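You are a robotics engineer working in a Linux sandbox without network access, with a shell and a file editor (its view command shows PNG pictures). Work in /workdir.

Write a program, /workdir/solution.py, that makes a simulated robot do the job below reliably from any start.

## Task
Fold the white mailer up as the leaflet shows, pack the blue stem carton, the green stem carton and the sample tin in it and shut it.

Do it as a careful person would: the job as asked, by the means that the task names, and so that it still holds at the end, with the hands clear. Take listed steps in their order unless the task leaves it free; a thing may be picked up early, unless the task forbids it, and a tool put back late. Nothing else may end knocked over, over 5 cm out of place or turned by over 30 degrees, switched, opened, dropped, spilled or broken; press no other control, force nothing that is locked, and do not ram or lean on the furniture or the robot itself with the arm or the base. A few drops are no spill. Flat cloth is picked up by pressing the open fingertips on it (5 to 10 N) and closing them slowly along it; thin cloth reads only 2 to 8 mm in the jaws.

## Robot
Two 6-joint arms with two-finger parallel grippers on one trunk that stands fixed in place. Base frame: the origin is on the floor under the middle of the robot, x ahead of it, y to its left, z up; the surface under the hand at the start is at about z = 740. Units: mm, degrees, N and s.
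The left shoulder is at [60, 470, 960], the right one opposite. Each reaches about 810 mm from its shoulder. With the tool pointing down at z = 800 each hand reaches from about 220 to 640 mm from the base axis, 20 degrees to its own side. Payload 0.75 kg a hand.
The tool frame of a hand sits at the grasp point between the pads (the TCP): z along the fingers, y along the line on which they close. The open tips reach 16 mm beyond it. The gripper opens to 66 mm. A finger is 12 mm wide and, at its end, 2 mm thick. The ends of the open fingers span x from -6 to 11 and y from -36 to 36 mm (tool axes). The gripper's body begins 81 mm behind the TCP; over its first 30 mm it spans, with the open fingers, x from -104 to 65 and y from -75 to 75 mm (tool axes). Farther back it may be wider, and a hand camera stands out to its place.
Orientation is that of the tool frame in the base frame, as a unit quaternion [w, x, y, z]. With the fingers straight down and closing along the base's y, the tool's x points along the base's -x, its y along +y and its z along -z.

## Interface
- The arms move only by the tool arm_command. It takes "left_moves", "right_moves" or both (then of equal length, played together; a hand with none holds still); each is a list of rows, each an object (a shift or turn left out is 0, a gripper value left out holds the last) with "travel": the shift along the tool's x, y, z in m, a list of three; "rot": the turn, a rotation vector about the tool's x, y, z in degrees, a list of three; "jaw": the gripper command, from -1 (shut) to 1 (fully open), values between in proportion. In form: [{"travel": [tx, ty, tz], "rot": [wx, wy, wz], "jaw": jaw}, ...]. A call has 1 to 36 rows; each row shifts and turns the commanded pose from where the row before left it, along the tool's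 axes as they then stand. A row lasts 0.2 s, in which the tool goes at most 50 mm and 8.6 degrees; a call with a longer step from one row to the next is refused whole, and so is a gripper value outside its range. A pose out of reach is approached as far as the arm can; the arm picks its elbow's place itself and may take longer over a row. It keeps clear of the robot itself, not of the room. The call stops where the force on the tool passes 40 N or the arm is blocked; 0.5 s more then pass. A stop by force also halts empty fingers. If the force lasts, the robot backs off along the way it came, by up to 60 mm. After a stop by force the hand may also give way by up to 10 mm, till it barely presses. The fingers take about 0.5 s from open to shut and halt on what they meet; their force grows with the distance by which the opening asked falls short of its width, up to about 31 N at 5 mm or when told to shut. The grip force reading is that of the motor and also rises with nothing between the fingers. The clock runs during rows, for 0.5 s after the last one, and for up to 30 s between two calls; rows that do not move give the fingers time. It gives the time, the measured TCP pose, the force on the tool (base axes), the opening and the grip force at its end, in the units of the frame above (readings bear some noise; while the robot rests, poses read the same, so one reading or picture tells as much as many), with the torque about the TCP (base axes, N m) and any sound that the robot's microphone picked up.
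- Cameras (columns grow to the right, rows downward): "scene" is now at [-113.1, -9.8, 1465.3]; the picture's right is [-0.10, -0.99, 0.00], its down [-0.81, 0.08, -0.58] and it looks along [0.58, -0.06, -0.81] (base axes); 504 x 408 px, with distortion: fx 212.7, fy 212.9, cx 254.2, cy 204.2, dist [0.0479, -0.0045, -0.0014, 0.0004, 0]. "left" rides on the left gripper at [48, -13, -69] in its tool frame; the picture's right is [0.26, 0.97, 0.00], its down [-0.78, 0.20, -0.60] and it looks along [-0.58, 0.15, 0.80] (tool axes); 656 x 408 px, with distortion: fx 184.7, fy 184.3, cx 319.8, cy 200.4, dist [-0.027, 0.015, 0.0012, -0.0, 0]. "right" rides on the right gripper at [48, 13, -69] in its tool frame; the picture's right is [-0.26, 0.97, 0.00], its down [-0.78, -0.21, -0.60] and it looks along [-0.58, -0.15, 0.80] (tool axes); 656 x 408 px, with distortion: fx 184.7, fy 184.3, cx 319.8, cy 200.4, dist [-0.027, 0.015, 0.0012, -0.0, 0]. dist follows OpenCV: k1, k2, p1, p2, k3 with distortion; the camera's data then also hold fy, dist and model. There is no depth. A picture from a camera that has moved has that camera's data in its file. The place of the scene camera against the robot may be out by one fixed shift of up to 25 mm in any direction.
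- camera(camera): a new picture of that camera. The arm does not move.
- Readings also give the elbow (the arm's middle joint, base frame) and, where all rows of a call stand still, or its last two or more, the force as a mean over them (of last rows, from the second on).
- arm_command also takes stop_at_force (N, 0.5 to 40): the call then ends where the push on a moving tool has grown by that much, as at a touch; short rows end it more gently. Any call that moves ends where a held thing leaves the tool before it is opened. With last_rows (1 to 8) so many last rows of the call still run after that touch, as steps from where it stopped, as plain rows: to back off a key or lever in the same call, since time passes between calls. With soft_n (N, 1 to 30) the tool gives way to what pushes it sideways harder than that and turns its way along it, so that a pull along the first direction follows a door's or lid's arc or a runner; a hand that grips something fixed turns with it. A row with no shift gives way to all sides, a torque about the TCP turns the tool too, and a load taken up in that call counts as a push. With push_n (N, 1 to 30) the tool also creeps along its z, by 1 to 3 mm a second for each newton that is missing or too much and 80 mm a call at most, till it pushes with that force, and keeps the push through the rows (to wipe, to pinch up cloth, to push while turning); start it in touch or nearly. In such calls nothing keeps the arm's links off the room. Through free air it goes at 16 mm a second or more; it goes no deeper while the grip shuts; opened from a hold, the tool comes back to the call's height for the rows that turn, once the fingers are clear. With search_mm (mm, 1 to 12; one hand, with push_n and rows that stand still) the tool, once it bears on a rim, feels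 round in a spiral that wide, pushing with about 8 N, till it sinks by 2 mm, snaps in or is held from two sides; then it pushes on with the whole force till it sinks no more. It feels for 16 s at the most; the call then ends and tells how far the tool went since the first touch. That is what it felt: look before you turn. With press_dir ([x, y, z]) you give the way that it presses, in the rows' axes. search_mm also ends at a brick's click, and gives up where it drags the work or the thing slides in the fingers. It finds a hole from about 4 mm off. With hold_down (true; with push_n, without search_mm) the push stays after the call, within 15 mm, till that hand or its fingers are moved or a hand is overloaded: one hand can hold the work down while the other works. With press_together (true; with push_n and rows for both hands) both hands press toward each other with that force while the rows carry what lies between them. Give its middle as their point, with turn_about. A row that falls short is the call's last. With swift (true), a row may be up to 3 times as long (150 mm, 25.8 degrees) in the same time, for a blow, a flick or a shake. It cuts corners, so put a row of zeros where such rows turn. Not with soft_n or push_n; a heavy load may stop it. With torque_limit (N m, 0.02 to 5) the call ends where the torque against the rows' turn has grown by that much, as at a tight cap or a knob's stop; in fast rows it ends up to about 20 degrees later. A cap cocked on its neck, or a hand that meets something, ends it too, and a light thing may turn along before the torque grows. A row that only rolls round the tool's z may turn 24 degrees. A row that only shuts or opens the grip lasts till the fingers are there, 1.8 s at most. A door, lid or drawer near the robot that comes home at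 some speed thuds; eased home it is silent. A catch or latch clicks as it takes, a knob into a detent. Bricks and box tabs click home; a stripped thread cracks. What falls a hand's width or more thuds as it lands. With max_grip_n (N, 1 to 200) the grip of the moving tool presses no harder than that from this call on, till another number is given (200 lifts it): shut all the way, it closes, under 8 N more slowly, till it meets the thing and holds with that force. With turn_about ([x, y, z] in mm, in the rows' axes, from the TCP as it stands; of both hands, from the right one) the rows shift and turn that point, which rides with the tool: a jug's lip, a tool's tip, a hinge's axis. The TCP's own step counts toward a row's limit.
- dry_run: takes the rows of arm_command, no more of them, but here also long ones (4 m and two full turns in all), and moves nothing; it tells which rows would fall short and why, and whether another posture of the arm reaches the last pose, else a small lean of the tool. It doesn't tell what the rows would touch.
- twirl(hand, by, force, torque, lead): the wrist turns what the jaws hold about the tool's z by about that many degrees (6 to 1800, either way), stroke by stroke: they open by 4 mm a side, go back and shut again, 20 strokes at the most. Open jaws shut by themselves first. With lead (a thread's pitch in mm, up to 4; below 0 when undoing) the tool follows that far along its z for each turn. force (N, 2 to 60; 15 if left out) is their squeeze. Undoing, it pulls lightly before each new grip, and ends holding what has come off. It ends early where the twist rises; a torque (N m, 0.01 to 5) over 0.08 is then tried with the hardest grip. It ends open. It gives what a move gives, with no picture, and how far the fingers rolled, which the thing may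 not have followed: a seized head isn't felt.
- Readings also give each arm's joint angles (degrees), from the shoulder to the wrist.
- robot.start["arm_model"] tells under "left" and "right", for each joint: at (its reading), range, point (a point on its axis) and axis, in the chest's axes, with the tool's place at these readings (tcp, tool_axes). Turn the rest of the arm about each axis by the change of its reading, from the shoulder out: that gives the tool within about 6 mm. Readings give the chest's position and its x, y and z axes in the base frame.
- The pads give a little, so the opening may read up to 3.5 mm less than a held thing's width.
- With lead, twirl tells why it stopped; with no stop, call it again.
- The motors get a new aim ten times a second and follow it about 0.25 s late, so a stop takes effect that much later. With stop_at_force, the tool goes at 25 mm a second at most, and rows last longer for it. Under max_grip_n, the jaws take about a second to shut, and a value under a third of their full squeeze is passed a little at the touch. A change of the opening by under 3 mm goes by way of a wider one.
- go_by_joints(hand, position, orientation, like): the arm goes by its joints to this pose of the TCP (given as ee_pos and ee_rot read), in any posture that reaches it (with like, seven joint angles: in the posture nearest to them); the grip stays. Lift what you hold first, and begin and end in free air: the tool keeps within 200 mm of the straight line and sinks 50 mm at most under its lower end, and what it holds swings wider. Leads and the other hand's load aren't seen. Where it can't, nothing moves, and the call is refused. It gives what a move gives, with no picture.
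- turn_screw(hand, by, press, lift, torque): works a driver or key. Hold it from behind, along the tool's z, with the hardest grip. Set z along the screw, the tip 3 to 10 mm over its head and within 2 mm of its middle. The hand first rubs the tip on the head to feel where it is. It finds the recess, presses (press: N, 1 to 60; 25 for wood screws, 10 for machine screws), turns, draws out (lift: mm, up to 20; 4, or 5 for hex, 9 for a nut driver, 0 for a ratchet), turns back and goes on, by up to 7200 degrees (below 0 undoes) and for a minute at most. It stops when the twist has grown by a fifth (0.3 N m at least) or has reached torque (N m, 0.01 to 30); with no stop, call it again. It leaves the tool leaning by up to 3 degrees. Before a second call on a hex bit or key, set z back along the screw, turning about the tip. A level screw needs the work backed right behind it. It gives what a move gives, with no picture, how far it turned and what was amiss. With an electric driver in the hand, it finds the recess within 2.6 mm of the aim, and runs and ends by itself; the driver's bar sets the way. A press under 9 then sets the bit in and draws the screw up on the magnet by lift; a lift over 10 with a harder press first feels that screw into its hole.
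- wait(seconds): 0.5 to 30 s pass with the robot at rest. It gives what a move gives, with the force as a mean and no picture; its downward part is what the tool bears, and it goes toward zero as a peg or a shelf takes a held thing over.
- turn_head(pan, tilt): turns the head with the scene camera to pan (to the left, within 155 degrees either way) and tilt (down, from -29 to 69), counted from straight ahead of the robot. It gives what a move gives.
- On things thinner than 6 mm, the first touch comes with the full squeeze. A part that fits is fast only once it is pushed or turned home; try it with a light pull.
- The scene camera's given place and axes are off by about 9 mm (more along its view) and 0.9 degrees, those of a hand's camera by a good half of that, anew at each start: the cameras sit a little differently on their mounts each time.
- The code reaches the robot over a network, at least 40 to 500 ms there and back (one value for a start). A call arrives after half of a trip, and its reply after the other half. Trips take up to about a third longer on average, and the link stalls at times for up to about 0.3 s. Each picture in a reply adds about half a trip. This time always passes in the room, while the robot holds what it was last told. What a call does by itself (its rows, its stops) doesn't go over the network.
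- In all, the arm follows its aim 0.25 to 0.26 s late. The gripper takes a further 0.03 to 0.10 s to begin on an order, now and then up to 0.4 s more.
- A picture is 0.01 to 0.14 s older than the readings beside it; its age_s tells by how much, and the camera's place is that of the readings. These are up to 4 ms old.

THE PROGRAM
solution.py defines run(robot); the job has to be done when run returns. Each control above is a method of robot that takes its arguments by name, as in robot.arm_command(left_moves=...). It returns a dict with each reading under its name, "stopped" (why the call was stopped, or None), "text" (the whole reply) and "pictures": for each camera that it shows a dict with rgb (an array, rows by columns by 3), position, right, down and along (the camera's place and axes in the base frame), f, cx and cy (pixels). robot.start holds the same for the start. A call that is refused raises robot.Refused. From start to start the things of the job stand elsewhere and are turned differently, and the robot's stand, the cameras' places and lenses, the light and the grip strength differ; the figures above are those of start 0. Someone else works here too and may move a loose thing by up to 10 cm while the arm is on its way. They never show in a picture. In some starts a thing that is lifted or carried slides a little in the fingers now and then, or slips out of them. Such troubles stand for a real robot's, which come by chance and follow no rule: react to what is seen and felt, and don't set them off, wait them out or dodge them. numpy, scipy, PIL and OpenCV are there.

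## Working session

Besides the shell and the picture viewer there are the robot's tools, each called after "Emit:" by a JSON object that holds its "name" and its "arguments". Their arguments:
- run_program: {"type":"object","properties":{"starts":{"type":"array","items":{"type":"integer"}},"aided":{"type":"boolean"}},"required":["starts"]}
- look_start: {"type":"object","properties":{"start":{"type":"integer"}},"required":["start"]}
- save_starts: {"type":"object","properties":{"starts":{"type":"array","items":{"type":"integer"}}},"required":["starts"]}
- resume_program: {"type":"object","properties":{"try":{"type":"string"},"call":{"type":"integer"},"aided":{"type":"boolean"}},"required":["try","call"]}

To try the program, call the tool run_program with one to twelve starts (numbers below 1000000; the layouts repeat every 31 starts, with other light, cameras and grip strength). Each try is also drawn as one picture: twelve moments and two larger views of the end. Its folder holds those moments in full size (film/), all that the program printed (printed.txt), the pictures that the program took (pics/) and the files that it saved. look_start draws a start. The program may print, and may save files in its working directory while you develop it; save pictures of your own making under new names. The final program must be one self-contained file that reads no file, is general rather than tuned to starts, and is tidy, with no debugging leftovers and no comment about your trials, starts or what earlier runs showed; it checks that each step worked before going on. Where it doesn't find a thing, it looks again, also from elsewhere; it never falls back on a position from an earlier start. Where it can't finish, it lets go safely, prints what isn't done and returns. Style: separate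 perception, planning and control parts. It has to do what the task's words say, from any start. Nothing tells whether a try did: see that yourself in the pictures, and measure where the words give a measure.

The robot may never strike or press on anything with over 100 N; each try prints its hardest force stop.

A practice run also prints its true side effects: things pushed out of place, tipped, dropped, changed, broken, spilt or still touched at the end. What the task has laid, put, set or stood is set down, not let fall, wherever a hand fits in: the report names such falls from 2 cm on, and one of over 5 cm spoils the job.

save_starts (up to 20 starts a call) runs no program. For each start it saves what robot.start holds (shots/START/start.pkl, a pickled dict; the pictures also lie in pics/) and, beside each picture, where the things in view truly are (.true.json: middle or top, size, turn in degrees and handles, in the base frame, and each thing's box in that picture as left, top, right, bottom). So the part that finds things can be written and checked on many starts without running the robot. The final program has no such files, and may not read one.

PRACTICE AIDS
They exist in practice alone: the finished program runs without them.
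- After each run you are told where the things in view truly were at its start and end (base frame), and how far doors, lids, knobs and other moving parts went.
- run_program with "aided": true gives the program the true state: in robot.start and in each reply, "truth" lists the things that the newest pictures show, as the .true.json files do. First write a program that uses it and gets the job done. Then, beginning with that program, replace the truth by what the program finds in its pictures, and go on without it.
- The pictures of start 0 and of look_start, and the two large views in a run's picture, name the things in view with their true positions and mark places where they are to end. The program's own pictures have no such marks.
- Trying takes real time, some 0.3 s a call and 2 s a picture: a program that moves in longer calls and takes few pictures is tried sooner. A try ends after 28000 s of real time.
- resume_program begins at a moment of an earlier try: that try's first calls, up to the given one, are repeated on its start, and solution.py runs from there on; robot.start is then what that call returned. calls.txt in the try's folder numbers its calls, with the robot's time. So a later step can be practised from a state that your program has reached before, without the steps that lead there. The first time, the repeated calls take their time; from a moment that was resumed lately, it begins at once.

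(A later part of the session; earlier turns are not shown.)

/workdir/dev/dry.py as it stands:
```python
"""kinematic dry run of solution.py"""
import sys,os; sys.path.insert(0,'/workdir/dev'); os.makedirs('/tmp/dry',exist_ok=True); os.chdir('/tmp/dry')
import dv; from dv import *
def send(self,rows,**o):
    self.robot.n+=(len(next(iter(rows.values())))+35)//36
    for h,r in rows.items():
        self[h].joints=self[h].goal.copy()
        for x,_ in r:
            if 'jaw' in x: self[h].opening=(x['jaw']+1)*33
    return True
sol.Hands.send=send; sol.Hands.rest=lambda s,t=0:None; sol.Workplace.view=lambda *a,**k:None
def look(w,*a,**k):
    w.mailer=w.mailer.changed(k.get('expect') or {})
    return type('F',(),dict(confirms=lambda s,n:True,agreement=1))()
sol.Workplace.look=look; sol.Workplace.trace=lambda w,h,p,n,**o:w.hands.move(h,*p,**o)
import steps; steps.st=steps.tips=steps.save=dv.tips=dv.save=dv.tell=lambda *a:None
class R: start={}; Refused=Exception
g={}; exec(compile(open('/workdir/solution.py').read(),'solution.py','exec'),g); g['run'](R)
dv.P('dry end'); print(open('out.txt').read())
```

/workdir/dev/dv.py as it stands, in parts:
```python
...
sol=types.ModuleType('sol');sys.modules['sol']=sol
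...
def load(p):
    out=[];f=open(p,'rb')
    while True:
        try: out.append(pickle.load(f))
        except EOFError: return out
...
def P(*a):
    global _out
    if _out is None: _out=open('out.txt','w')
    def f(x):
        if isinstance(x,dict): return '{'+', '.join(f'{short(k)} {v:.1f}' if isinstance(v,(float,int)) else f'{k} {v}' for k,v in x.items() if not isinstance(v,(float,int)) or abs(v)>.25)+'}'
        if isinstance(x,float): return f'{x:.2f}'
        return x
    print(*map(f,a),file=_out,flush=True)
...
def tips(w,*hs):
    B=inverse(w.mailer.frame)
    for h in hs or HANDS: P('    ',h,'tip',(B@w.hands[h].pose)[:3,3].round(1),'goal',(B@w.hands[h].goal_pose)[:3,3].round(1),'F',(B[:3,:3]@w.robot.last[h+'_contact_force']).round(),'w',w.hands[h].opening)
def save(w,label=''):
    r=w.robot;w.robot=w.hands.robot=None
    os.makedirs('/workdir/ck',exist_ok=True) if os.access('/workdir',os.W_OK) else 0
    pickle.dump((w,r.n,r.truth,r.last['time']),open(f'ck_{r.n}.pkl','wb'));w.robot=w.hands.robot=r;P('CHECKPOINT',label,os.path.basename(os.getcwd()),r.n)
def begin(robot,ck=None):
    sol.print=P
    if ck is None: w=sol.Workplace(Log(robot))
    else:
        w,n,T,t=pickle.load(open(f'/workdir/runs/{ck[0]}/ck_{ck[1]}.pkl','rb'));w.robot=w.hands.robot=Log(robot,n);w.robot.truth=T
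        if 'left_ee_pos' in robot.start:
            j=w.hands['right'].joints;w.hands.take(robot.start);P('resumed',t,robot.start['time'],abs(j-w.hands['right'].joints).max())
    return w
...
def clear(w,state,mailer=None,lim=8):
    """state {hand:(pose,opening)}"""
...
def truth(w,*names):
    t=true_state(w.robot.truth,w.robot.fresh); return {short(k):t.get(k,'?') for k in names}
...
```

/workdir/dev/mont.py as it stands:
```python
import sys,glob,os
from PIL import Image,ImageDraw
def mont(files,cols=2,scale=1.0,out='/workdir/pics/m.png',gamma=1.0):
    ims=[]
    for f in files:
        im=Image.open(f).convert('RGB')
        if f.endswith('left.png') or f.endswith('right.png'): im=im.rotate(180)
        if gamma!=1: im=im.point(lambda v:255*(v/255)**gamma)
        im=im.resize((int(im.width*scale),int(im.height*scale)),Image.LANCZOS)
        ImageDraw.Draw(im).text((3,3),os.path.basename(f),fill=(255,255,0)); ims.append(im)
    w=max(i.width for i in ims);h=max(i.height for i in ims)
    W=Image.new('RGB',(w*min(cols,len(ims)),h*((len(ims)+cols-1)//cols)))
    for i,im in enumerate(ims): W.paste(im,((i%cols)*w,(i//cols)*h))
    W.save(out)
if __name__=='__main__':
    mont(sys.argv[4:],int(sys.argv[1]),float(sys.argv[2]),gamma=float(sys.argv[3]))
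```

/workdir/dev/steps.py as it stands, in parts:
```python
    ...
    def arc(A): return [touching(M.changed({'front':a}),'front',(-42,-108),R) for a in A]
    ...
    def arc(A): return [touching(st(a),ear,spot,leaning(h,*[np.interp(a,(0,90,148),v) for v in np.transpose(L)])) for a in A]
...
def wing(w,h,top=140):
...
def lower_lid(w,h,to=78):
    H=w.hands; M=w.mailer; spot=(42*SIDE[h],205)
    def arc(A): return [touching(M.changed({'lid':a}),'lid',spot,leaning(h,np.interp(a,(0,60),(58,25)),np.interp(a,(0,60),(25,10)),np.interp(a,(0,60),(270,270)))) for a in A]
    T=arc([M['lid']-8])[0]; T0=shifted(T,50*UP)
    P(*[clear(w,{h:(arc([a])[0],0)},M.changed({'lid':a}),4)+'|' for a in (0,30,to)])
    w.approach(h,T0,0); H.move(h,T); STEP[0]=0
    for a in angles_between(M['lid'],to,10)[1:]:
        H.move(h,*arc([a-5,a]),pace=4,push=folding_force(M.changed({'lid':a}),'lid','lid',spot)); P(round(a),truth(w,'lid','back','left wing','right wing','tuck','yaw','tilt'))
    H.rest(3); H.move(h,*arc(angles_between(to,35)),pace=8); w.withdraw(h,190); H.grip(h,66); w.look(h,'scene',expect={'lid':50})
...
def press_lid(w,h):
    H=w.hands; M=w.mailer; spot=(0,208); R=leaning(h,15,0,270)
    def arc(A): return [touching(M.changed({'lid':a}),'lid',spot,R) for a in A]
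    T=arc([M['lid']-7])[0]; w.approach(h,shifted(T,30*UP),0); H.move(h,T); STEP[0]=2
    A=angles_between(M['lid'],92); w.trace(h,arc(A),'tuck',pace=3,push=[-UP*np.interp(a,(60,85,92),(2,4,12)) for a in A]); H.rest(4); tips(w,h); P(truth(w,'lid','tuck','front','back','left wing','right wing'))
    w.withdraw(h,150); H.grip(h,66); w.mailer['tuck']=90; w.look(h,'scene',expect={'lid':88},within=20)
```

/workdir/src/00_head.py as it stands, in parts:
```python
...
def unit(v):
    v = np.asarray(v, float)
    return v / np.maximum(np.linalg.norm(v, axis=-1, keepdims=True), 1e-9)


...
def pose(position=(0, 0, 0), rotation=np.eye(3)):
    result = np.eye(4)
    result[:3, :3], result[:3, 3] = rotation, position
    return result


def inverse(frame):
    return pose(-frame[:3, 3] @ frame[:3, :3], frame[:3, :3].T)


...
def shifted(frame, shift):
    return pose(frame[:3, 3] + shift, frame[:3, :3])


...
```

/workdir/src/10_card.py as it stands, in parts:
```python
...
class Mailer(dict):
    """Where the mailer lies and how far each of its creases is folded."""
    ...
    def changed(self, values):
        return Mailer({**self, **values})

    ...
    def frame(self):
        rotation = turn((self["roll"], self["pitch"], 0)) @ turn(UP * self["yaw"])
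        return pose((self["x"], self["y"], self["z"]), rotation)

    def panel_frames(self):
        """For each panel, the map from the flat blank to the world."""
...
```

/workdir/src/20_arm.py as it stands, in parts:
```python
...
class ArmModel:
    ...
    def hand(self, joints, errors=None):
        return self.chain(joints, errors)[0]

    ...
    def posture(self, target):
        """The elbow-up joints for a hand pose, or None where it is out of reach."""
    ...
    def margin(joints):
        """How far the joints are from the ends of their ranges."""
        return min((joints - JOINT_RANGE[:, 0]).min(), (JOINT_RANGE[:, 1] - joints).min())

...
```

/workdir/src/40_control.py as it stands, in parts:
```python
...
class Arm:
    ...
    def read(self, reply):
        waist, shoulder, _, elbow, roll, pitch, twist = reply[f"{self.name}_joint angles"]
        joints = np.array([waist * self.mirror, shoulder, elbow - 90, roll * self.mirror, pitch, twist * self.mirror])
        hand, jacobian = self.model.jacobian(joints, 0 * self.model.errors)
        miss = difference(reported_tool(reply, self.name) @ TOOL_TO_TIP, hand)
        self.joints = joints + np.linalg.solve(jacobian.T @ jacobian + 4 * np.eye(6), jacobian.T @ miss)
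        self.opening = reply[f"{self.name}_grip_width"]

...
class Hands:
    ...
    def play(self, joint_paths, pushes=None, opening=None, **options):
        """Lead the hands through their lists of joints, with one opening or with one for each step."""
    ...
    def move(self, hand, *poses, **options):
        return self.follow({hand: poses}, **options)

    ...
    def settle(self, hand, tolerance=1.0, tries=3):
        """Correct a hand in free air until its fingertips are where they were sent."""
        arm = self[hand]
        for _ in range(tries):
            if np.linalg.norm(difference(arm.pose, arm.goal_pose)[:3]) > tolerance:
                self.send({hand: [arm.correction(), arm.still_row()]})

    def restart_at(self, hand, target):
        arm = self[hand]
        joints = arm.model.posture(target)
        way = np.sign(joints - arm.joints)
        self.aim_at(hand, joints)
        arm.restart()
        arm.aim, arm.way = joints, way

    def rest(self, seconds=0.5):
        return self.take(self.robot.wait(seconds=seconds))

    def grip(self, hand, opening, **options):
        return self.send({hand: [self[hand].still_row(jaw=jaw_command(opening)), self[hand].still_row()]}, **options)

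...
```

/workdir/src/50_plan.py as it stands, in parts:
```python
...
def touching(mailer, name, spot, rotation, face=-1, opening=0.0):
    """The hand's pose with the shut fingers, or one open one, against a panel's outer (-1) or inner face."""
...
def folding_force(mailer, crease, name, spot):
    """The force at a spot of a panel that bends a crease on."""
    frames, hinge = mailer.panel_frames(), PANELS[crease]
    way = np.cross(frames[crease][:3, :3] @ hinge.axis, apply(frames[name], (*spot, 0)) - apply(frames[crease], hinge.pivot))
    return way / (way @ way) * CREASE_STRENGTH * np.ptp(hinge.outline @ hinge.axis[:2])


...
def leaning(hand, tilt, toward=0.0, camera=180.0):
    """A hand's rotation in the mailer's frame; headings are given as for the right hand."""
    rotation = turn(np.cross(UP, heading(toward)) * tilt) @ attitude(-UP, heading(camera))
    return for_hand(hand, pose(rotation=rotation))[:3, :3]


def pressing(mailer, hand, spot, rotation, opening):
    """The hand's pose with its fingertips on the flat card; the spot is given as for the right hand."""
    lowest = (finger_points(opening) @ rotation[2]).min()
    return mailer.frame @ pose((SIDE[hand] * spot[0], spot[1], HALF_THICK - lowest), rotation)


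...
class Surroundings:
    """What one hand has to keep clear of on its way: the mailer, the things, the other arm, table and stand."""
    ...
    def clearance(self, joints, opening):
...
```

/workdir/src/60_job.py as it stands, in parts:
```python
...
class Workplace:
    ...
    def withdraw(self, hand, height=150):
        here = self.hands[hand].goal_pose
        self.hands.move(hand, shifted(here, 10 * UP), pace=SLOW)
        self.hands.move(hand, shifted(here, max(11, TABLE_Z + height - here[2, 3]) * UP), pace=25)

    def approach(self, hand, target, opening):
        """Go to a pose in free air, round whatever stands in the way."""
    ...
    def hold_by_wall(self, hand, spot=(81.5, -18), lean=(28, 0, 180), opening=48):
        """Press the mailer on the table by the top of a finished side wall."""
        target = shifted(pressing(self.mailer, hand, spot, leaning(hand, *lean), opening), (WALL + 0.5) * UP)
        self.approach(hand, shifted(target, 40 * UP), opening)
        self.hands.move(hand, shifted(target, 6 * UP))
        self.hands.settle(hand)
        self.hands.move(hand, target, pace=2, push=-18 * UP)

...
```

```bash
cd /workdir/dev; cat > where.py <<'E'
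"""where.py RUN hand a b names...: tip in the true mailer frame per call"""
from dv import *
run,h,a,b=sys.argv[1:5]; L=load(glob.glob(f'/workdir/runs/{run}*/log.pkl')[0]); off=np.array([-.6,3.5,.6]) if 'OFF' not in os.environ else np.array(eval(os.environ['OFF']))
m=[k['arms'][h][0] for n,k,r in L if n=='note' and k['name']=='view'][-1]; last=None
for n,k,r in L:
    if n not in('note','start'): last=(n,k,r)
    elif n=='note' and k['name']=='servo' and int(a)<=k['n']<=int(b) and last:
        t=k['truth']; B=inverse(Mailer({'x':t['x']+off[0],'y':t['y']+off[1],'yaw':t['yaw']+off[2]}).frame); g,aim,_,j,push,op=k['d'][h]
        print(k['n'],''.join(x[0] for x in last[1] if x.endswith('moves')) or last[0][:4],'tip',(B@m.hand(j))[:3,3].round(1),'goal',(B@m.hand(g))[:3,3].round(),'F',(B[:3,:3]@last[2][h+'_contact_force']).round(),op,'@',t['x'],t['y'],t['yaw'],t['tilt'],*[t.get(x) for x in sys.argv[5:]])
E
python3 where.py 051 left 430 440; python3 where.py 051 right 413 419
```

```text
430 l tip [-80.7 -28.9  73. ] goal [-82. -28.  74.] F [3. 4. 5.] 39.6 @ 409.0 -12.0 -92.0 0
431 l tip [-81.8 -28.3  71.9] goal [-82. -28.  74.] F [ 0. -1.  3.] 39.6 @ 409.0 -12.0 -92.0 0
432 l tip [-81.7 -27.5  72.5] goal [-82. -28.  74.] F [ 8. 10. -6.] 39.6 @ 409.0 -12.0 -92.0 0
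433 l tip [-84.2 -29.5  66.3] goal [-82. -28.  68.] F [ 1.  3. 23.] 39.6 @ 409.0 -12.0 -92.0 0
435 r tip [-84.  -29.5  66.2] goal [-82. -28.  68.] F [ 1.  4. 23.] 39.6 @ 409.0 -12.0 -92.0 0
436 r tip [-83.9 -29.4  66.2] goal [-82. -28.  68.] F [ 2.  5. 23.] 39.6 @ 409.0 -12.0 -92.0 0
437 r tip [-86.8 -29.9  66. ] goal [-84. -28.  68.] F [ 1.  2. 21.] 39.6 @ 400.0 -17.0 -98.0 0
438 r tip [-88.6 -29.9  65.8] goal [-86. -27.  68.] F [-1. -1. 22.] 39.6 @ 390.0 -20.0 -104.0 1
439 r tip [-90.7 -30.2  65.9] goal [-88. -28.  68.] F [ 0.  3. 23.] 39.6 @ 385.0 -22.0 -107.0 1
440 r tip [-91.  -29.3  65.8] goal [-88. -27.  68.] F [ 1.  3. 22.] 39.6 @ 384.0 -22.0 -107.0 1
413 l tip [ 86.2 -19.4  65.8] goal [ 81. -20.  67.] F [ 1.  0. 19.] 48.6 @ 406.0 -12.0 -90.0 0
414 l tip [ 86.2 -19.4  65.7] goal [ 81. -20.  67.] F [ 1.  1. 19.] 48.6 @ 406.0 -12.0 -90.0 0
415 l tip [ 86.2 -19.4  65.7] goal [ 81. -20.  67.] F [-0.  1. 20.] 48.6 @ 406.0 -12.0 -90.0 0
416 l tip [ 86.3 -18.2  65.8] goal [ 81. -19.  67.] F [ 2.  1. 21.] 48.4 @ 405.0 -12.0 -90.0 1
417 l tip [ 86.6 -18.1  65.7] goal [ 81. -19.  67.] F [ 3. -1. 21.] 48.2 @ 405.0 -12.0 -90.0 1
418 l tip [ 86.7 -18.1  65.7] goal [ 81. -19.  67.] F [ 1. -0. 21.] 48.2 @ 405.0 -12.0 -90.0 1
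419 l tip [ 88.1 -18.4  65.8] goal [ 83. -20.  67.] F [ 2.  1. 21.] 48.2 @ 407.0 -11.0 -91.0 1
```

```bash
cd /workdir/dev; cat > t12.py <<'E'
from dv import *
w,n,T,t=pickle.load(open('/workdir/runs/051_start14/ck_425.pkl','rb')); M=w.mailer; h='left'; a=w.hands[h]; o=w.hands['right']
name='right wing'; L=((55,28,180),(55,10,180),(58,0,180)); S=[]
for q in (90,140):
    m=M.changed({name:q,'lid':8}); o.joints=o.model.posture(touching(m,name,(118,160),leaning('right',*[np.interp(q,(0,90,148),v) for v in np.transpose(L)]))); o.opening=0
    s=Surroundings(a,o,m,[]); s.points=s.points[s.points[:,2]>765]; S.append(s)
sol.TABLE_Z=700; R=[]
for x in (0,15,30):
 for y in (-15,-5,5):
  for tilt,to in ((0,0),(10,-45),(10,-90),(18,-45),(18,-75),(25,-60)):
   for cam in (60,90,180,210,240):
    for op in (0,24):
     j=a.model.posture(pressing(M,h,(x,y),leaning(h,tilt,to,cam),op))
     if j is not None and a.model.margin(j)>10: R.append((round(min(s.clearance(j,op) for s in S),1),x,y,tilt,to,cam,op))
for r in sorted(R)[::-1][:10]: print(*r)
E
python3 t12.py
```

```text
2.4 15 -5 25 -60 90 24
2.4 0 -5 25 -60 90 24
2.1 15 -5 25 -60 90 0
2.1 0 -5 25 -60 90 0
2.0 0 -15 10 -90 90 24
2.0 0 -15 10 -90 90 0
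0.7 0 -15 18 -45 90 0
0.6 15 5 25 -60 180 0
0.6 0 5 25 -60 180 0
0.3 15 -15 18 -45 90 0
```

```bash
cd /workdir; cat >> dev/steps.py <<'E'
def tuck_in(w,h):
    H=w.hands; M=w.mailer; spot=(-25*SIDE[h],248)
    def at(l,t): return touching(M.changed({'lid':l,'tuck':t}),'tuck',spot,leaning(h,np.interp(l,(0,50),(42,33)),-75,270))
    l,t=M['lid'],M['tuck']; T=at(l,t-22); w.approach(h,shifted(T,-30*T[:3,2]),0); H.move(h,T); H.settle(h)
    for l_,t_ in ((l,t),(l+4,t+12),(15,100),(25,104),(35,108),(45,112),(52,114),(58,114),(63,112),(69,107)):
        m=M.changed({'lid':l_,'tuck':t_}); F=folding_force(m,'tuck','tuck',spot)*np.clip((t_-t)/55,0,1)+m.panel_frames()['tuck'][:3,1]*min(l_/6,2.7)
        H.move(h,at(l_,t_),pace=3,push=F); P(round(l_),round(t_),truth(w,'lid','tuck','front','back','left wing','right wing','yaw','tilt'),clear(w,{h:(at(l_,t_),0)},m,4)[26:110])
    g=H[h].goal_pose; H.move(h,shifted(g,-12*M.frame[:3,1]+3*UP),pace=3); w.withdraw(h,130); H.grip(h,66); w.mailer['tuck']=106; w.look(h,'scene',expect={'lid':64},within=20)
E
cat > solution.py <<'E'
import sys; sys.path.insert(0,'/workdir/dev')
from steps import *
@main
def run(robot):
    w=begin(robot,('051_start14',425)); H=w.hands
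    w.withdraw('right',130); w.approach('right',w.mailer.frame@pose((190,0,110),leaning('right',35,0,180)),66); w.look('right')
    w.hold_by_wall('left',(-25,-54-63*np.cos(w.mailer['front']*RAD)),(22,-50,90),0); tips(w,'left'); P(clear(w,{'left':(H['left'].pose,0)})); w.look('right'); wing(w,'right'); save(w)
    w.withdraw('left',100); w.hold_by_wall('left',(84,0),(30,0,270),0); tips(w,'left'); P(clear(w,{'left':(H['left'].pose,0)})); w.look('right'); save(w)
    tuck_in(w,'right'); save(w); press_lid(w,'right')
    w.withdraw('left',130); H.rest(5); w.look('right','scene')
E
python3 dev/dry.py 2>&1 | sed 's/{.*}//' | tail -30
```

```text
l.f--front 2; l.f+-front 2
r.f--Rwing 1; r.f+-Rwing 0; r.r+-lid 3; r.r+-Rwing 1 | start  | 
l.f--Ltop 1; l.f--Linner 1; l.f+-Ltop -0; l.f+-Linner 1; l.r--Lwing 4; l.rail-tuck 5
1 77  l.rail-r.r+ 19
5 89  l.rail-r.r+ 19
15 100  l.rail-r.r+ 19
25 104  l.rail-r.r+ 19
35 108  l.rail-r.r+ 17
45 112  l.rail-r.r+ 20
52 114  
58 114  
63 112  
69 107  

dry end
```

Emit:
{"name": "resume_program", "arguments": {"try": "051_start14", "call": 425, "aided": true}}

```text
start 14: the program ran to its end; ended at 1108 s after 71 calls; force stops 0; side effects: none; picture: runs/052_start14/film.png
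truly, at the start (base frame, mm): white mailer middle [390.0, -103.0, 741.0], turned -97.0 degrees; blue stem carton middle [433.0, 169.0, 749.0], turned 9.0 degrees; white mailer inside top [394.0, -104.0, 743.0], turned -97.0 degrees; green stem carton middle [411.0, -459.0, 749.0], turned -29.0 degrees; sample tin middle [474.0, -349.0, 748.0], turned -98.0 degrees; white mailer right inner wall middle [365.0, -291.0, 741.0], turned to 0.0 degrees (shut 90.0, open 0.0); white mailer right wall top middle [370.0, -257.0, 741.0], turned to 0.0 degrees (shut 90.0, open 0.0); white mailer right outer wall middle [374.0, -222.0, 741.0], turned to -0.0 degrees (shut 90.0, open 0.0); white mailer right front ear middle [292.0, -200.0, 741.0], turned to -0.0 degrees (shut 90.0, open 0.0); white mailer right back ear middle [459.0, -222.0, 741.0], turned to 0.0 degrees (shut 90.0, open 0.0); white mailer left front ear middle [321.0, 16.0, 741.0], turned to -0.0 degrees (shut 90.0, open 0.0); white mailer right lid wing middle [545.0, -225.0, 741.0], turned to 0.0 degrees (shut 90.0, open 0.0); white mailer left outer wall middle [405.0, 16.0, 741.0], turned to -0.0 degrees (shut 90.0, open 0.0); white mailer left wall top middle [410.0, 50.0, 741.0], turned to 0.0 degrees (shut 90.0, open 0.0); white mailer front wall middle [305.0, -92.0, 741.0], turned to 0.0 degrees (shut 90.0, open 0.0); white mailer back wall middle [475.0, -114.0, 741.0], turned to -0.0 degrees (shut 90.0, open 0.0)
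truly, at the end (base frame, mm): white mailer middle [408.0, -10.0, 741.0], turned -91.0 degrees; blue stem carton middle [558.0, 166.0, 749.0], turned 0.0 degrees; white mailer inside top [412.0, -10.0, 743.0], turned -91.0 degrees; green stem carton middle [411.0, -459.0, 749.0], turned -29.0 degrees; sample tin middle [474.0, -349.0, 748.0], turned -98.0 degrees; white mailer left lid wing middle [437.0, 67.0, 856.0], turned to 88.5 degrees (shut 90.0, open 0.0); white mailer tuck flap middle [428.0, -10.0, 914.0], turned to 76.9 degrees (shut 90.0, open 0.0); white mailer left wall top middle [410.0, 75.0, 805.0], turned to 80.8 degrees (shut 90.0, open 0.0); white mailer lid middle [458.0, -11.0, 857.0], turned to 1.5 degrees (shut 90.0, open 0.0); white mailer right lid wing middle [433.0, -88.0, 856.0], turned to 87.6 degrees (shut 90.0, open 0.0); white mailer left inner wall middle [410.0, 72.0, 775.0], turned to 98.4 degrees (shut 90.0, open 0.0); white mailer left outer wall middle [410.0, 79.0, 773.0], turned to 89.6 degrees (shut 90.0, open 0.0); white mailer left back ear middle [439.0, 75.0, 771.0], turned to 89.5 degrees (shut 90.0, open 0.0); white mailer right wall top middle [406.0, -95.0, 805.0], turned to 81.5 degrees (shut 90.0, open 0.0); white mailer front wall middle [354.0, -8.0, 773.0], turned to 90.9 degrees (shut 90.0, open 0.0); white mailer back wall middle [461.0, -11.0, 773.0], turned to 91.2 degrees (shut 90.0, open 0.0)
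truly, parts that move: white mailer right inner wall turns from 90 (shut) to 0 (open) degrees: 0 at the start, 0 to 98.1 on the way, 97.7 at the end; white mailer right wall top turns from 90 (shut) to 0 (open) degrees: 0 at the start, 0 to 81.5 on the way, 81.5 at the end; white mailer right outer wall turns from 90 (shut) to 0 (open) degrees: -0 at the start, -0 to 90.4 on the way, 89.6 at the end; white mailer right front ear turns from 90 (shut) to 0 (open) degrees: -0 at the start, -0 to -0 on the way, -0 at the end; white mailer right back ear turns from 90 (shut) to 0 (open) degrees: 0 at the start, 0 to 90 on the way, 89.5 at the end; white mailer left front ear turns from 90 (shut) to 0 (open) degrees: -0 at the start, -0 to -0 on the way, -0 at the end; white mailer right lid wing turns from 90 (shut) to 0 (open) degrees: 0 at the start, 0 to 151.4 on the way, 87.6 at the end; white mailer left outer wall turns from 90 (shut) to 0 (open) degrees: -0 at the start, -0 to 89.8 on the way, 89.6 at the end
```

```bash
cd /workdir; ./o
```

```text
== /workdir/runs/052_start14
resumed 971.40 971.60 0.02
429 look 0.86 @408,-7,-92.0 err -0,4,0
     left tip [ 20.3 -53.3  62.9] goal [ 25.  -51.9  66.8] F [ 7.  2. 22.] w 0.00
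l.f--front -1; l.f+-front -1
437 look 0.89 @408,-7,-91.5 err -0,4,0
r.f--Rwing 1; r.f+-Rwing 0; r.r+-lid 2; r.r+-Rwing 1 | start  | 
444 Rwing/lid/back 23 6 91 T2 e[2,1,0] | 54 6 91 T2 e[1,-1,-1] | 86 0 91 T2 e[1,0,-1] | 120 -4 91 T2 e[0,2,1] | 151 -5 91 T2 e[0,4,1] @ 408.00 -11.00 -92.00 2
446 Rwing/lid/back 88 -1 91 T1 e[2,0,-1] @ 408.00 -11.00 -92.00 1
450 look 0.88 @406,-5,-90.8 err -2,6,1 TILT 1 Rwing 88
CHECKPOINT  052_start14 450
     left tip [-87.7  -1.8  63.3] goal [-84.   -0.   65.7] F [ 5.  7. 19.] w 0.00
l.f--Louter -1; l.f--Ltop -1; l.f+-Louter -1; l.f+-Ltop -1; l.r--Lwing 5; l.rail-tuck 5
460 look 0.66 @406,-6,-90.8 err -2,4,1
CHECKPOINT  052_start14 460
0 79 {lid -0.4, tuck 79.2, front 91.0, back 91.1, Lwing 88.6, Rwing 87.6, yaw -92.0} l.rail-r.r+ 22
4 91 {lid 5.2, tuck 85.0, front 91.0, back 91.1, Lwing 88.6, Rwing 87.6, yaw -92.0} ; l.rail-r.r+ 22
15 100 {lid 8.5, tuck 103.4, front 91.0, back 91.2, Lwing 88.6, Rwing 87.6, yaw -92.0} l.rail-r.r+ 23
25 104 {lid 7.4, tuck 112.4, front 91.0, back 91.2, Lwing 88.6, Rwing 87.6, yaw -92.0} l.rail-r.r+ 22
35 108 {tuck 78.5, front 91.0, back 91.2, Lwing 88.6, Rwing 87.6, yaw -92.0} l.rail-r.r+ 20
45 112 {tuck 78.5, front 91.0, back 91.2, Lwing 88.6, Rwing 87.6, yaw -92.0} l.rail-r.r+ 21
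52 114 {tuck 78.5, front 91.0, back 91.2, Lwing 88.6, Rwing 87.6, yaw -92.0} 
58 114 {tuck 78.6, front 91.0, back 91.2, Lwing 88.6, Rwing 87.6, yaw -92.0} 
63 112 {tuck 78.6, front 90.9, back 91.2, Lwing 88.6, Rwing 87.6, yaw -92.0} 
69 107 {tuck 78.6, front 90.9, back 91.2, Lwing 88.6, Rwing ?, yaw -92.0} 
481 look 0.67 @409,-6,-90.4 err 1,4,2 lid 82?(TRUE 0) tuck 106?(TRUE 79)
CHECKPOINT  052_start14 481
485 tuck/lid/back ? 2 91 e[5,-4,-10] | ? 2 91 e[5,-1,-6] @ 408.00 -10.00 -92.00 0
     right tip [  5.7 -38.4  54.7] goal [  0.  -37.7  61. ] F [-4.  4. 15.] w 0.00
{lid 2.3, tuck ?, front 90.9, back 91.2, Lwing 88.6, Rwing ?}
491 look 0.71 @408,-7,-90.7 err 0,3,1 lid 105?(TRUE 2) tuck 90?(TRUE 77)
496 look 0.83 @408,-7,-90.6 err 0,3,0 back 96(TRUE 91) lid 105(TRUE 2) tuck 90?(TRUE 77)
19:16:53
```

```bash
cd /workdir; python3 - <<'E'
s=open('dev/steps.py').read()
s=s[:s.rindex('def tuck_in')]
open('dev/steps.py','w').write(s)
s=open('src/60_job.py').read()
s=s.replace("self.hands.move(hand, target, pace=2, push=-18 * UP)","self.hands.move(hand, shifted(target, -UP), target, pace=2, push=[0 * UP, -18 * UP])")
open('src/60_job.py','w').write(s)
E
cat > solution.py <<'E'
import sys; sys.path.insert(0,'/workdir/dev')
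from steps import *
@main
def run(robot):
    w=begin(robot,('052_start14',450)); H=w.hands
    w.withdraw('left',100); w.look('right','scene'); w.hold_by_wall('left',(84.5,0),(30,0,270),0); tips(w,'left'); w.look('right','scene'); save(w)
    lower_lid(w,'right'); save(w)
    if w.mailer['lid']<35: return
    tuck_in(w,'right'); save(w); press_lid(w,'right')
    w.withdraw('left',130); H.rest(5); w.look('right','scene')
E
```

```text
(no output)
```

Emit:
{"name": "resume_program", "arguments": {"try": "052_start14", "call": 450, "aided": true}}

```text
start 14: the program ran to its end; ended at 1077 s after 30 calls; force stops 0; side effects: none; picture: runs/053_start14/film.png
truly, at the start (base frame, mm): white mailer middle [390.0, -103.0, 741.0], turned -97.0 degrees; blue stem carton middle [433.0, 169.0, 749.0], turned 9.0 degrees; white mailer inside top [394.0, -104.0, 743.0], turned -97.0 degrees; green stem carton middle [411.0, -459.0, 749.0], turned -29.0 degrees; sample tin middle [474.0, -349.0, 748.0], turned -98.0 degrees; white mailer right inner wall middle [365.0, -291.0, 741.0], turned to 0.0 degrees (shut 90.0, open 0.0); white mailer right wall top middle [370.0, -257.0, 741.0], turned to 0.0 degrees (shut 90.0, open 0.0); white mailer right outer wall middle [374.0, -222.0, 741.0], turned to -0.0 degrees (shut 90.0, open 0.0); white mailer right front ear middle [292.0, -200.0, 741.0], turned to -0.0 degrees (shut 90.0, open 0.0); white mailer right back ear middle [459.0, -222.0, 741.0], turned to 0.0 degrees (shut 90.0, open 0.0); white mailer left front ear middle [321.0, 16.0, 741.0], turned to -0.0 degrees (shut 90.0, open 0.0); white mailer right lid wing middle [545.0, -225.0, 741.0], turned to 0.0 degrees (shut 90.0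, open 0.0); white mailer left outer wall middle [405.0, 16.0, 741.0], turned to -0.0 degrees (shut 90.0, open 0.0); white mailer left wall top middle [410.0, 50.0, 741.0], turned to 0.0 degrees (shut 90.0, open 0.0); white mailer front wall middle [305.0, -92.0, 741.0], turned to 0.0 degrees (shut 90.0, open 0.0); white mailer back wall middle [475.0, -114.0, 741.0], turned to -0.0 degrees (shut 90.0, open 0.0)
truly, at the end (base frame, mm): white mailer middle [331.0, -1.0, 741.0], turned -123.0 degrees; blue stem carton middle [558.0, 166.0, 749.0], turned 0.0 degrees; white mailer inside top [335.0, -3.0, 743.0], turned -123.0 degrees; green stem carton middle [411.0, -459.0, 749.0], turned -29.0 degrees; sample tin middle [474.0, -349.0, 748.0], turned -98.0 degrees; white mailer left wall top middle [377.0, 71.0, 805.0], turned to 80.8 degrees (shut 90.0, open 0.0); white mailer left outer wall middle [379.0, 74.0, 773.0], turned to 89.6 degrees (shut 90.0, open 0.0); white mailer left inner wall middle [375.0, 68.0, 775.0], turned to 98.5 degrees (shut 90.0, open 0.0); white mailer left lid wing middle [396.0, 50.0, 856.0], turned to 88.3 degrees (shut 90.0, open 0.0); white mailer tuck flap middle [348.0, -12.0, 914.0], turned to 76.9 degrees (shut 90.0, open 0.0); white mailer lid middle [373.0, -28.0, 857.0], turned to 1.6 degrees (shut 90.0, open 0.0); white mailer back wall middle [376.0, -30.0, 773.0], turned to 91.2 degrees (shut 90.0, open 0.0); white mailer right lid wing middle [312.0, -81.0, 856.0], turned to 87.3 degrees (shut 90.0, open 0.0); white mailer front wall middle [286.0, 28.0, 773.0], turned to 91.0 degrees (shut 90.0, open 0.0); white mailer right wall top middle [285.0, -72.0, 805.0], turned to 81.5 degrees (shut 90.0, open 0.0); white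 mailer right inner wall middle [287.0, -69.0, 775.0], turned to 97.8 degrees (shut 90.0, open 0.0)
truly, parts that move: white mailer right inner wall turns from 90 (shut) to 0 (open) degrees: 0 at the start, 0 to 97.8 on the way, 97.8 at the end; white mailer right wall top turns from 90 (shut) to 0 (open) degrees: 0 at the start, 0 to 81.5 on the way, 81.5 at the end; white mailer right outer wall turns from 90 (shut) to 0 (open) degrees: -0 at the start, -0 to 89.6 on the way, 89.6 at the end; white mailer right front ear turns from 90 (shut) to 0 (open) degrees: -0 at the start, -0 to -0 on the way, -0 at the end; white mailer right back ear turns from 90 (shut) to 0 (open) degrees: 0 at the start, 0 to 0 on the way, 0 at the end; white mailer left front ear turns from 90 (shut) to 0 (open) degrees: -0 at the start, -0 to -0 on the way, -0 at the end; white mailer right lid wing turns from 90 (shut) to 0 (open) degrees: 0 at the start, 0 to 151.4 on the way, 87.3 at the end; white mailer left outer wall turns from 90 (shut) to 0 (open) degrees: -0 at the start, -0 to 89.6 on the way, 89.6 at the end
```

```bash
cd /workdir; ./o
```

```text
== /workdir/runs/053_start14
resumed 1025.50 1025.80 0.03
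454 look 0.79 @407,-6,-90.7 err -0,4,1
     left tip [-88.8  -1.1  63.7] goal [-84.5  -0.   65.7] F [ 4.  8. 11.] w 0.00
463 look 0.79 @407,-6,-91.0 err -0,4,1
CHECKPOINT  053_start14 463
r.f--lid 0; r.f--Rwing 2; r.f+-lid 0| r.f--lid -0; r.f+-lid 0| r.f--lid 0; r.f+-lid 0|
10 {lid 2.0, back 91.2, Lwing 88.5, Rwing 87.5, tuck 76.8, yaw -99.0}
20 {lid 2.1, back 91.2, Lwing 88.4, Rwing 87.4, tuck 76.7, yaw -104.0}
30 {lid 2.0, back 91.2, Lwing 88.4, Rwing 87.4, tuck 76.7, yaw -109.0}
39 {lid 2.1, back 91.2, Lwing 88.4, Rwing 87.4, tuck 76.7, yaw -113.0}
49 {lid 2.1, back 91.2, Lwing 88.3, Rwing 87.4, tuck 76.6, yaw -117.0}
59 {lid 2.8, back 91.2, Lwing 88.3, Rwing 87.4, tuck 76.6, yaw -119.0}
68 {lid 1.9, back 91.2, Lwing 88.3, Rwing 87.3, tuck 76.5, yaw -122.0}
78 {lid 2.9, back 91.2, Lwing 88.3, Rwing 87.3, tuck 81.3, yaw -123.0}
480 look 0.22 @405,-4,-89.6 err 74,-3,33 lid 22?(TRUE 2)
CHECKPOINT  053_start14 480
19:20:43
```

```bash
cd /workdir/dev; python3 where.py 053 left 457 468 lid; ls ../runs/053*/pics/*.png | xargs -n1 basename | tr '\n' ' '; cd ..; python3 dev/mont.py 2 1 0.7 $(ls runs/053*/pics/*right.png | sed -n 2p) $(ls runs/052*/pics/*right.png | sed -n 4p)
```

```text
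457 l tip [-82.7  -3.   72. ] goal [-85.  -1.  72.] F [2. 4. 4.] 0.0 @ 407.0 -10.0 -92.0 0 -0.6
458 l tip [-83.8  -2.8  70.1] goal [-85.  -1.  72.] F [3. 3. 5.] 0.0 @ 407.0 -10.0 -92.0 0 -0.6
459 l tip [-85.8  -0.7  70. ] goal [-85.  -1.  72.] F [ 6.  9. -6.] 0.0 @ 407.0 -10.0 -92.0 0 -0.6
460 l tip [-86.2  -1.2  70.1] goal [-85.  -1.  72.] F [ 7.  6. -7.] 0.0 @ 407.0 -10.0 -92.0 0 -0.6
461 l tip [-89.6  -2.   63.7] goal [-85.  -1.  66.] F [ 4.  8. 11.] 0.0 @ 407.0 -10.0 -92.0 0 -0.3
464 r tip [-95.3  -7.9  54.9] goal [-85.  -1.  66.] F [0. 2. 5.] 0.0 @ 407.0 -10.0 -92.0 0 1.7
465 r tip [-95.5  -8.1  54.4] goal [-85.  -1.  66.] F [-1.  0.  3.] 0.0 @ 407.0 -10.0 -92.0 0 1.7
466 r tip [-99.   -7.4  54. ] goal [-89.   1.  66.] F [ 0. -1.  4.] 0.0 @ 394.0 -13.0 -99.0 0 2.0
467 r tip [-100.6   -5.5   53.8] goal [-92.   4.  66.] F [-1. -0.  4.] 0.0 @ 383.0 -13.0 -104.0 0 2.1
468 r tip [-103.7   -2.2   53.5] goal [-96.   8.  66.] F [-1. -1.  4.] 0.0 @ 370.0 -13.0 -109.0 0 2.0
516_scene.png 519_right.png 520_scene.png 528_right.png 529_scene.png 545_right.png 546_scene.png 
```

View /workdir/pics/m.png

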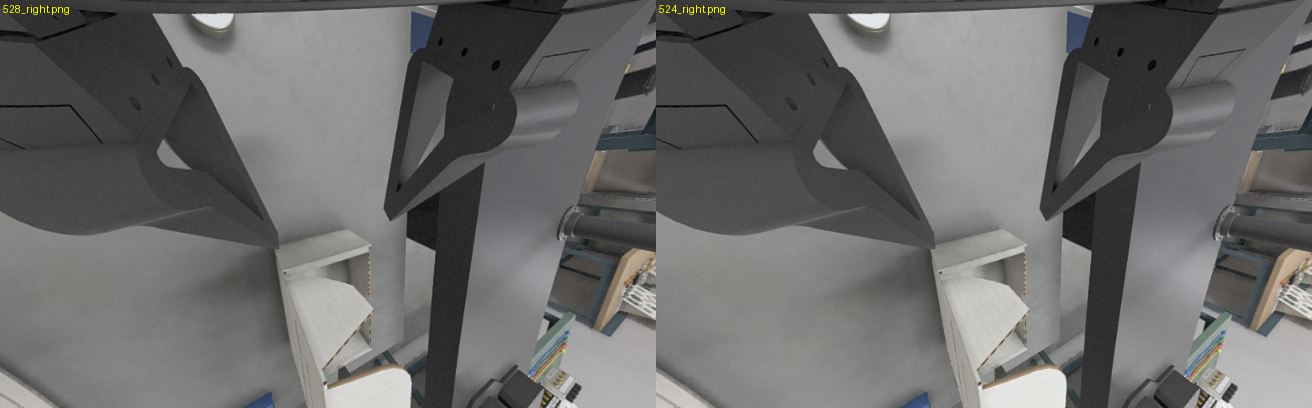

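```bash
cd /workdir; python3 - <<'E'
s=open('src/40_control.py').read()
s=s.replace('''    def restart_at(''','''    def lean_on(self, hand, force):
        """Press with a steady force where the hand stands.  At rest the joints' friction fades."""
        arm = self[hand]
        arm.way, arm.trim = 0 * arm.way, 0 * arm.trim
        self.play({hand: [arm.goal] * 5}, np.linspace(arm.push, force, 4)[[1, 2, 3, 3, 3]])

    def restart_at(''')
open('src/40_control.py','w').write(s)
s=open('src/60_job.py').read()
s=s.replace("self.hands.move(hand, shifted(target, -UP), target, pace=2, push=[0 * UP, -18 * UP])","self.hands.move(hand, shifted(target, -UP), pace=2)\n        self.hands.lean_on(hand, 3 * unit((self.mailer.frame - target)[:3, 3] * (1, 1, 0)) - 18 * UP)")
open('src/60_job.py','w').write(s)
E
cat > solution.py <<'E'
import sys; sys.path.insert(0,'/workdir/dev')
from steps import *
@main
def run(robot):
    w=begin(robot,('052_start14',450)); H=w.hands
    w.withdraw('left',100); w.look('right','scene'); w.hold_by_wall('left',(84,0),(30,0,270),0); tips(w,'left'); H.rest(3); tips(w,'left'); w.look('right','scene'); save(w)
    lower_lid(w,'right'); tips(w,'left'); save(w)
    if w.mailer['lid']<35: return
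    tuck_in(w,'right'); tips(w,'left'); save(w); press_lid(w,'right')
    w.withdraw('left',130); H.rest(5); w.look('right','scene')
E
```

```text
(no output)
```

Emit:
{"name": "resume_program", "arguments": {"try": "052_start14", "call": 450, "aided": true}}

```text
start 14: the program ran to its end; ended at 1082 s after 32 calls; force stops 0; side effects: none; picture: runs/054_start14/film.png
truly, at the start (base frame, mm): white mailer middle [390.0, -103.0, 741.0], turned -97.0 degrees; blue stem carton middle [433.0, 169.0, 749.0], turned 9.0 degrees; white mailer inside top [394.0, -104.0, 743.0], turned -97.0 degrees; green stem carton middle [411.0, -459.0, 749.0], turned -29.0 degrees; sample tin middle [474.0, -349.0, 748.0], turned -98.0 degrees; white mailer right inner wall middle [365.0, -291.0, 741.0], turned to 0.0 degrees (shut 90.0, open 0.0); white mailer right wall top middle [370.0, -257.0, 741.0], turned to 0.0 degrees (shut 90.0, open 0.0); white mailer right outer wall middle [374.0, -222.0, 741.0], turned to -0.0 degrees (shut 90.0, open 0.0); white mailer right front ear middle [292.0, -200.0, 741.0], turned to -0.0 degrees (shut 90.0, open 0.0); white mailer right back ear middle [459.0, -222.0, 741.0], turned to 0.0 degrees (shut 90.0, open 0.0); white mailer left front ear middle [321.0, 16.0, 741.0], turned to -0.0 degrees (shut 90.0, open 0.0); white mailer right lid wing middle [545.0, -225.0, 741.0], turned to 0.0 degrees (shut 90.0, open 0.0); white mailer left outer wall middle [405.0, 16.0, 741.0], turned to -0.0 degrees (shut 90.0, open 0.0); white mailer left wall top middle [410.0, 50.0, 741.0], turned to 0.0 degrees (shut 90.0, open 0.0); white mailer front wall middle [305.0, -92.0, 741.0], turned to 0.0 degrees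 (shut 90.0, open 0.0); white mailer back wall middle [475.0, -114.0, 741.0], turned to -0.0 degrees (shut 90.0, open 0.0)
truly, at the end (base frame, mm): white mailer middle [337.0, 0.0, 741.0], turned -129.0 degrees; blue stem carton middle [558.0, 166.0, 749.0], turned 0.0 degrees; white mailer inside top [340.0, -2.0, 743.0], turned -129.0 degrees; green stem carton middle [411.0, -459.0, 749.0], turned -29.0 degrees; sample tin middle [474.0, -349.0, 748.0], turned -98.0 degrees; white mailer left wall top middle [390.0, 67.0, 805.0], turned to 80.8 degrees (shut 90.0, open 0.0); white mailer left outer wall middle [392.0, 69.0, 773.0], turned to 89.6 degrees (shut 90.0, open 0.0); white mailer left inner wall middle [387.0, 64.0, 775.0], turned to 98.4 degrees (shut 90.0, open 0.0); white mailer left front ear middle [367.0, 85.0, 771.0], turned to 89.5 degrees (shut 90.0, open 0.0); white mailer left lid wing middle [406.0, 44.0, 856.0], turned to 88.4 degrees (shut 90.0, open 0.0); white mailer tuck flap middle [352.0, -12.0, 914.0], turned to 76.7 degrees (shut 90.0, open 0.0); white mailer lid middle [376.0, -31.0, 857.0], turned to 1.6 degrees (shut 90.0, open 0.0); white mailer front wall middle [295.0, 34.0, 773.0], turned to 90.9 degrees (shut 90.0, open 0.0); white mailer back wall middle [378.0, -33.0, 773.0], turned to 91.2 degrees (shut 90.0, open 0.0); white mailer right lid wing middle [309.0, -77.0, 856.0], turned to 87.4 degrees (shut 90.0, open 0.0); white mailer right inner wall middle [286.0, -63.0, 775.0], turned to 97.8 degrees (shut 90.0, open 0.0)
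truly, parts that move: white mailer right inner wall turns from 90 (shut) to 0 (open) degrees: 0 at the start, 0 to 97.8 on the way, 97.8 at the end; white mailer right wall top turns from 90 (shut) to 0 (open) degrees: 0 at the start, 0 to 81.5 on the way, 81.5 at the end; white mailer right outer wall turns from 90 (shut) to 0 (open) degrees: -0 at the start, -0 to 89.6 on the way, 89.6 at the end; white mailer right front ear turns from 90 (shut) to 0 (open) degrees: -0 at the start, -0 to 89.5 on the way, 89.5 at the end; white mailer right back ear turns from 90 (shut) to 0 (open) degrees: 0 at the start, 0 to 0 on the way, 0 at the end; white mailer left front ear turns from 90 (shut) to 0 (open) degrees: -0 at the start, -0 to 89.5 on the way, 89.5 at the end; white mailer right lid wing turns from 90 (shut) to 0 (open) degrees: 0 at the start, 0 to 87.7 on the way, 87.4 at the end; white mailer left outer wall turns from 90 (shut) to 0 (open) degrees: -0 at the start, -0 to 89.6 on the way, 89.6 at the end
```

```bash
cd /workdir; ./o
```

```text
== /workdir/runs/054_start14
resumed 1025.50 1025.80 0.03
454 look 0.79 @407,-6,-90.6 err -1,4,1
     left tip [-84.9   0.2  64.9] goal [-84.   -0.   64.7] F [ 3.  6. 13.] w 0.00
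     left tip [-84.9   0.   64.9] goal [-84.   -0.   64.7] F [ 3.  6. 13.] w 0.00
465 look 0.80 @407,-6,-90.9 err -1,4,1
CHECKPOINT  054_start14 465
r.f--lid 0; r.f--Rwing 2; r.f+-lid 0| r.f--lid -0; r.f+-lid 0| r.f--lid 0; r.f+-lid 0|
10 {lid 10.7, back 91.2, Lwing 88.6, Rwing 87.6, tuck 76.9, yaw -92.0}
20 {lid 13.1, back 91.2, Lwing 88.5, Rwing 87.6, tuck 76.9, yaw -97.0, tilt 1.0}
30 {lid 12.7, back 91.2, Lwing 88.5, Rwing 87.6, tuck 76.9, yaw -103.0, tilt 3.0}
39 {lid 9.1, back 91.2, Lwing 88.5, Rwing 87.6, tuck 77.9, yaw -113.0, tilt 6.0}
49 {lid 8.5, back 91.2, Lwing 88.5, Rwing 87.6, tuck 81.2, yaw -120.0, tilt 8.0}
59 {lid 1.5, back 91.2, Lwing 88.4, Rwing 87.4, tuck 76.8, yaw -124.0}
68 {lid 2.0, back 91.2, Lwing 88.4, Rwing 87.4, tuck 76.7, yaw -128.0}
78 {lid 2.4, back 91.2, Lwing 88.4, Rwing 87.4, tuck 76.7, yaw -129.0}
482 look 0.23 @401,-5,-86.0 err 64,-5,43 lid 23?(TRUE 2)
     left tip [-88.3   3.   48.5] goal [-81.9  12.5  64.7] F [-1. -1.  3.] w 0.00
CHECKPOINT  054_start14 482
19:24:17
```

```bash
cd /workdir; python3 - <<'E'
s=open('dev/steps.py').read()
s=s.replace("spot=(42*SIDE[h],205)","spot=(22*SIDE[h],210)").replace("np.interp(a,(0,60),(58,25)),np.interp(a,(0,60),(25,10))","np.interp(a,(0,60),(62,25)),np.interp(a,(0,60),(19,10))").replace("T=arc([M['lid']-8])[0]; T0=shifted(T,50*UP)","T=arc([M['lid']-6])[0]; T0=shifted(T,-70*T[:3,2])")
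open('dev/steps.py','w').write(s)
E
cat > solution.py <<'E'
import sys; sys.path.insert(0,'/workdir/dev')
from steps import *
@main
def run(robot):
    w=begin(robot,('054_start14',465)); H=w.hands
    H.lean_on('left',H['left'].push-9*UP); tips(w,'left')
    lower_lid(w,'right'); tips(w,'left'); save(w)
    if w.mailer['lid']<35: return
    tuck_in(w,'right'); tips(w,'left'); save(w); press_lid(w,'right')
    w.withdraw('left',130); H.rest(5); w.look('right','scene')
E
python3 dev/dry.py 2>&1 | grep -E "EXC|!!"
```

```text
(no output)
```

Emit:
{"name": "resume_program", "arguments": {"try": "054_start14", "call": 465, "aided": true}}

```text
start 14: the program ran to its end; ended at 1134 s after 48 calls; force stops 0; side effects: none; picture: runs/055_start14/film.png
truly, at the start (base frame, mm): white mailer middle [390.0, -103.0, 741.0], turned -97.0 degrees; blue stem carton middle [433.0, 169.0, 749.0], turned 9.0 degrees; white mailer inside top [394.0, -104.0, 743.0], turned -97.0 degrees; green stem carton middle [411.0, -459.0, 749.0], turned -29.0 degrees; sample tin middle [474.0, -349.0, 748.0], turned -98.0 degrees; white mailer right inner wall middle [365.0, -291.0, 741.0], turned to 0.0 degrees (shut 90.0, open 0.0); white mailer right wall top middle [370.0, -257.0, 741.0], turned to 0.0 degrees (shut 90.0, open 0.0); white mailer right outer wall middle [374.0, -222.0, 741.0], turned to -0.0 degrees (shut 90.0, open 0.0); white mailer right front ear middle [292.0, -200.0, 741.0], turned to -0.0 degrees (shut 90.0, open 0.0); white mailer right back ear middle [459.0, -222.0, 741.0], turned to 0.0 degrees (shut 90.0, open 0.0); white mailer left front ear middle [321.0, 16.0, 741.0], turned to -0.0 degrees (shut 90.0, open 0.0);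 white mailer right lid wing middle [545.0, -225.0, 741.0], turned to 0.0 degrees (shut 90.0, open 0.0); white mailer left outer wall middle [405.0, 16.0, 741.0], turned to -0.0 degrees (shut 90.0, open 0.0); white mailer left wall top middle [410.0, 50.0, 741.0], turned to 0.0 degrees (shut 90.0, open 0.0); white mailer front wall middle [305.0, -92.0, 741.0], turned to 0.0 degrees (shut 90.0, open 0.0); white mailer back wall middle [475.0, -114.0, 741.0], turned to -0.0 degrees (shut 90.0, open 0.0)
truly, at the end (base frame, mm): white mailer middle [411.0, -8.0, 741.0], turned -87.0 degrees; blue stem carton middle [558.0, 166.0, 749.0], turned 0.0 degrees; white mailer inside top [415.0, -7.0, 743.0], turned -87.0 degrees; green stem carton middle [411.0, -459.0, 749.0], turned -29.0 degrees; sample tin middle [474.0, -349.0, 748.0], turned -98.0 degrees; white mailer left wall top middle [407.0, 78.0, 805.0], turned to 81.2 degrees (shut 90.0, open 0.0); white mailer tuck flap middle [370.0, -9.0, 822.0], turned to 97.3 degrees (shut 90.0, open 0.0); white mailer lid middle [426.0, -7.0, 826.0], turned to 71.9 degrees (shut 90.0, open 0.0); white mailer left inner wall middle [408.0, 74.0, 775.0], turned to 98.1 degrees (shut 90.0, open 0.0); white mailer left outer wall middle [407.0, 81.0, 773.0], turned to 89.6 degrees (shut 90.0, open 0.0); white mailer left front ear middle [378.0, 76.0, 771.0], turned to 89.5 degrees (shut 90.0, open 0.0); white mailer right lid wing middle [419.0, -85.0, 805.0], turned to 88.5 degrees (shut 90.0, open 0.0); white mailer front wall middle [358.0, -10.0, 773.0], turned to 90.9 degrees (shut 90.0, open 0.0); white mailer right wall top middle [415.0, -93.0, 805.0], turned to 81.6 degrees (shut 90.0, open 0.0); white mailer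 back wall middle [469.0, -5.0, 773.0], turned to 82.8 degrees (shut 90.0, open 0.0); white mailer right front ear middle [386.0, -94.0, 771.0], turned to 89.5 degrees (shut 90.0, open 0.0)
truly, parts that move: white mailer right inner wall turns from 90 (shut) to 0 (open) degrees: 0 at the start, 0 to 97.8 on the way, 97.7 at the end; white mailer right wall top turns from 90 (shut) to 0 (open) degrees: 0 at the start, 0 to 81.6 on the way, 81.6 at the end; white mailer right outer wall turns from 90 (shut) to 0 (open) degrees: -0 at the start, -0 to 89.6 on the way, 89.6 at the end; white mailer right front ear turns from 90 (shut) to 0 (open) degrees: -0 at the start, -0 to 89.5 on the way, 89.5 at the end; white mailer right back ear turns from 90 (shut) to 0 (open) degrees: 0 at the start, 0 to 0 on the way, 0 at the end; white mailer left front ear turns from 90 (shut) to 0 (open) degrees: -0 at the start, -0 to 89.5 on the way, 89.5 at the end; white mailer right lid wing turns from 90 (shut) to 0 (open) degrees: 0 at the start, 0 to 88.8 on the way, 88.5 at the end; white mailer left outer wall turns from 90 (shut) to 0 (open) degrees: -0 at the start, -0 to 89.8 on the way, 89.6 at the end
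```

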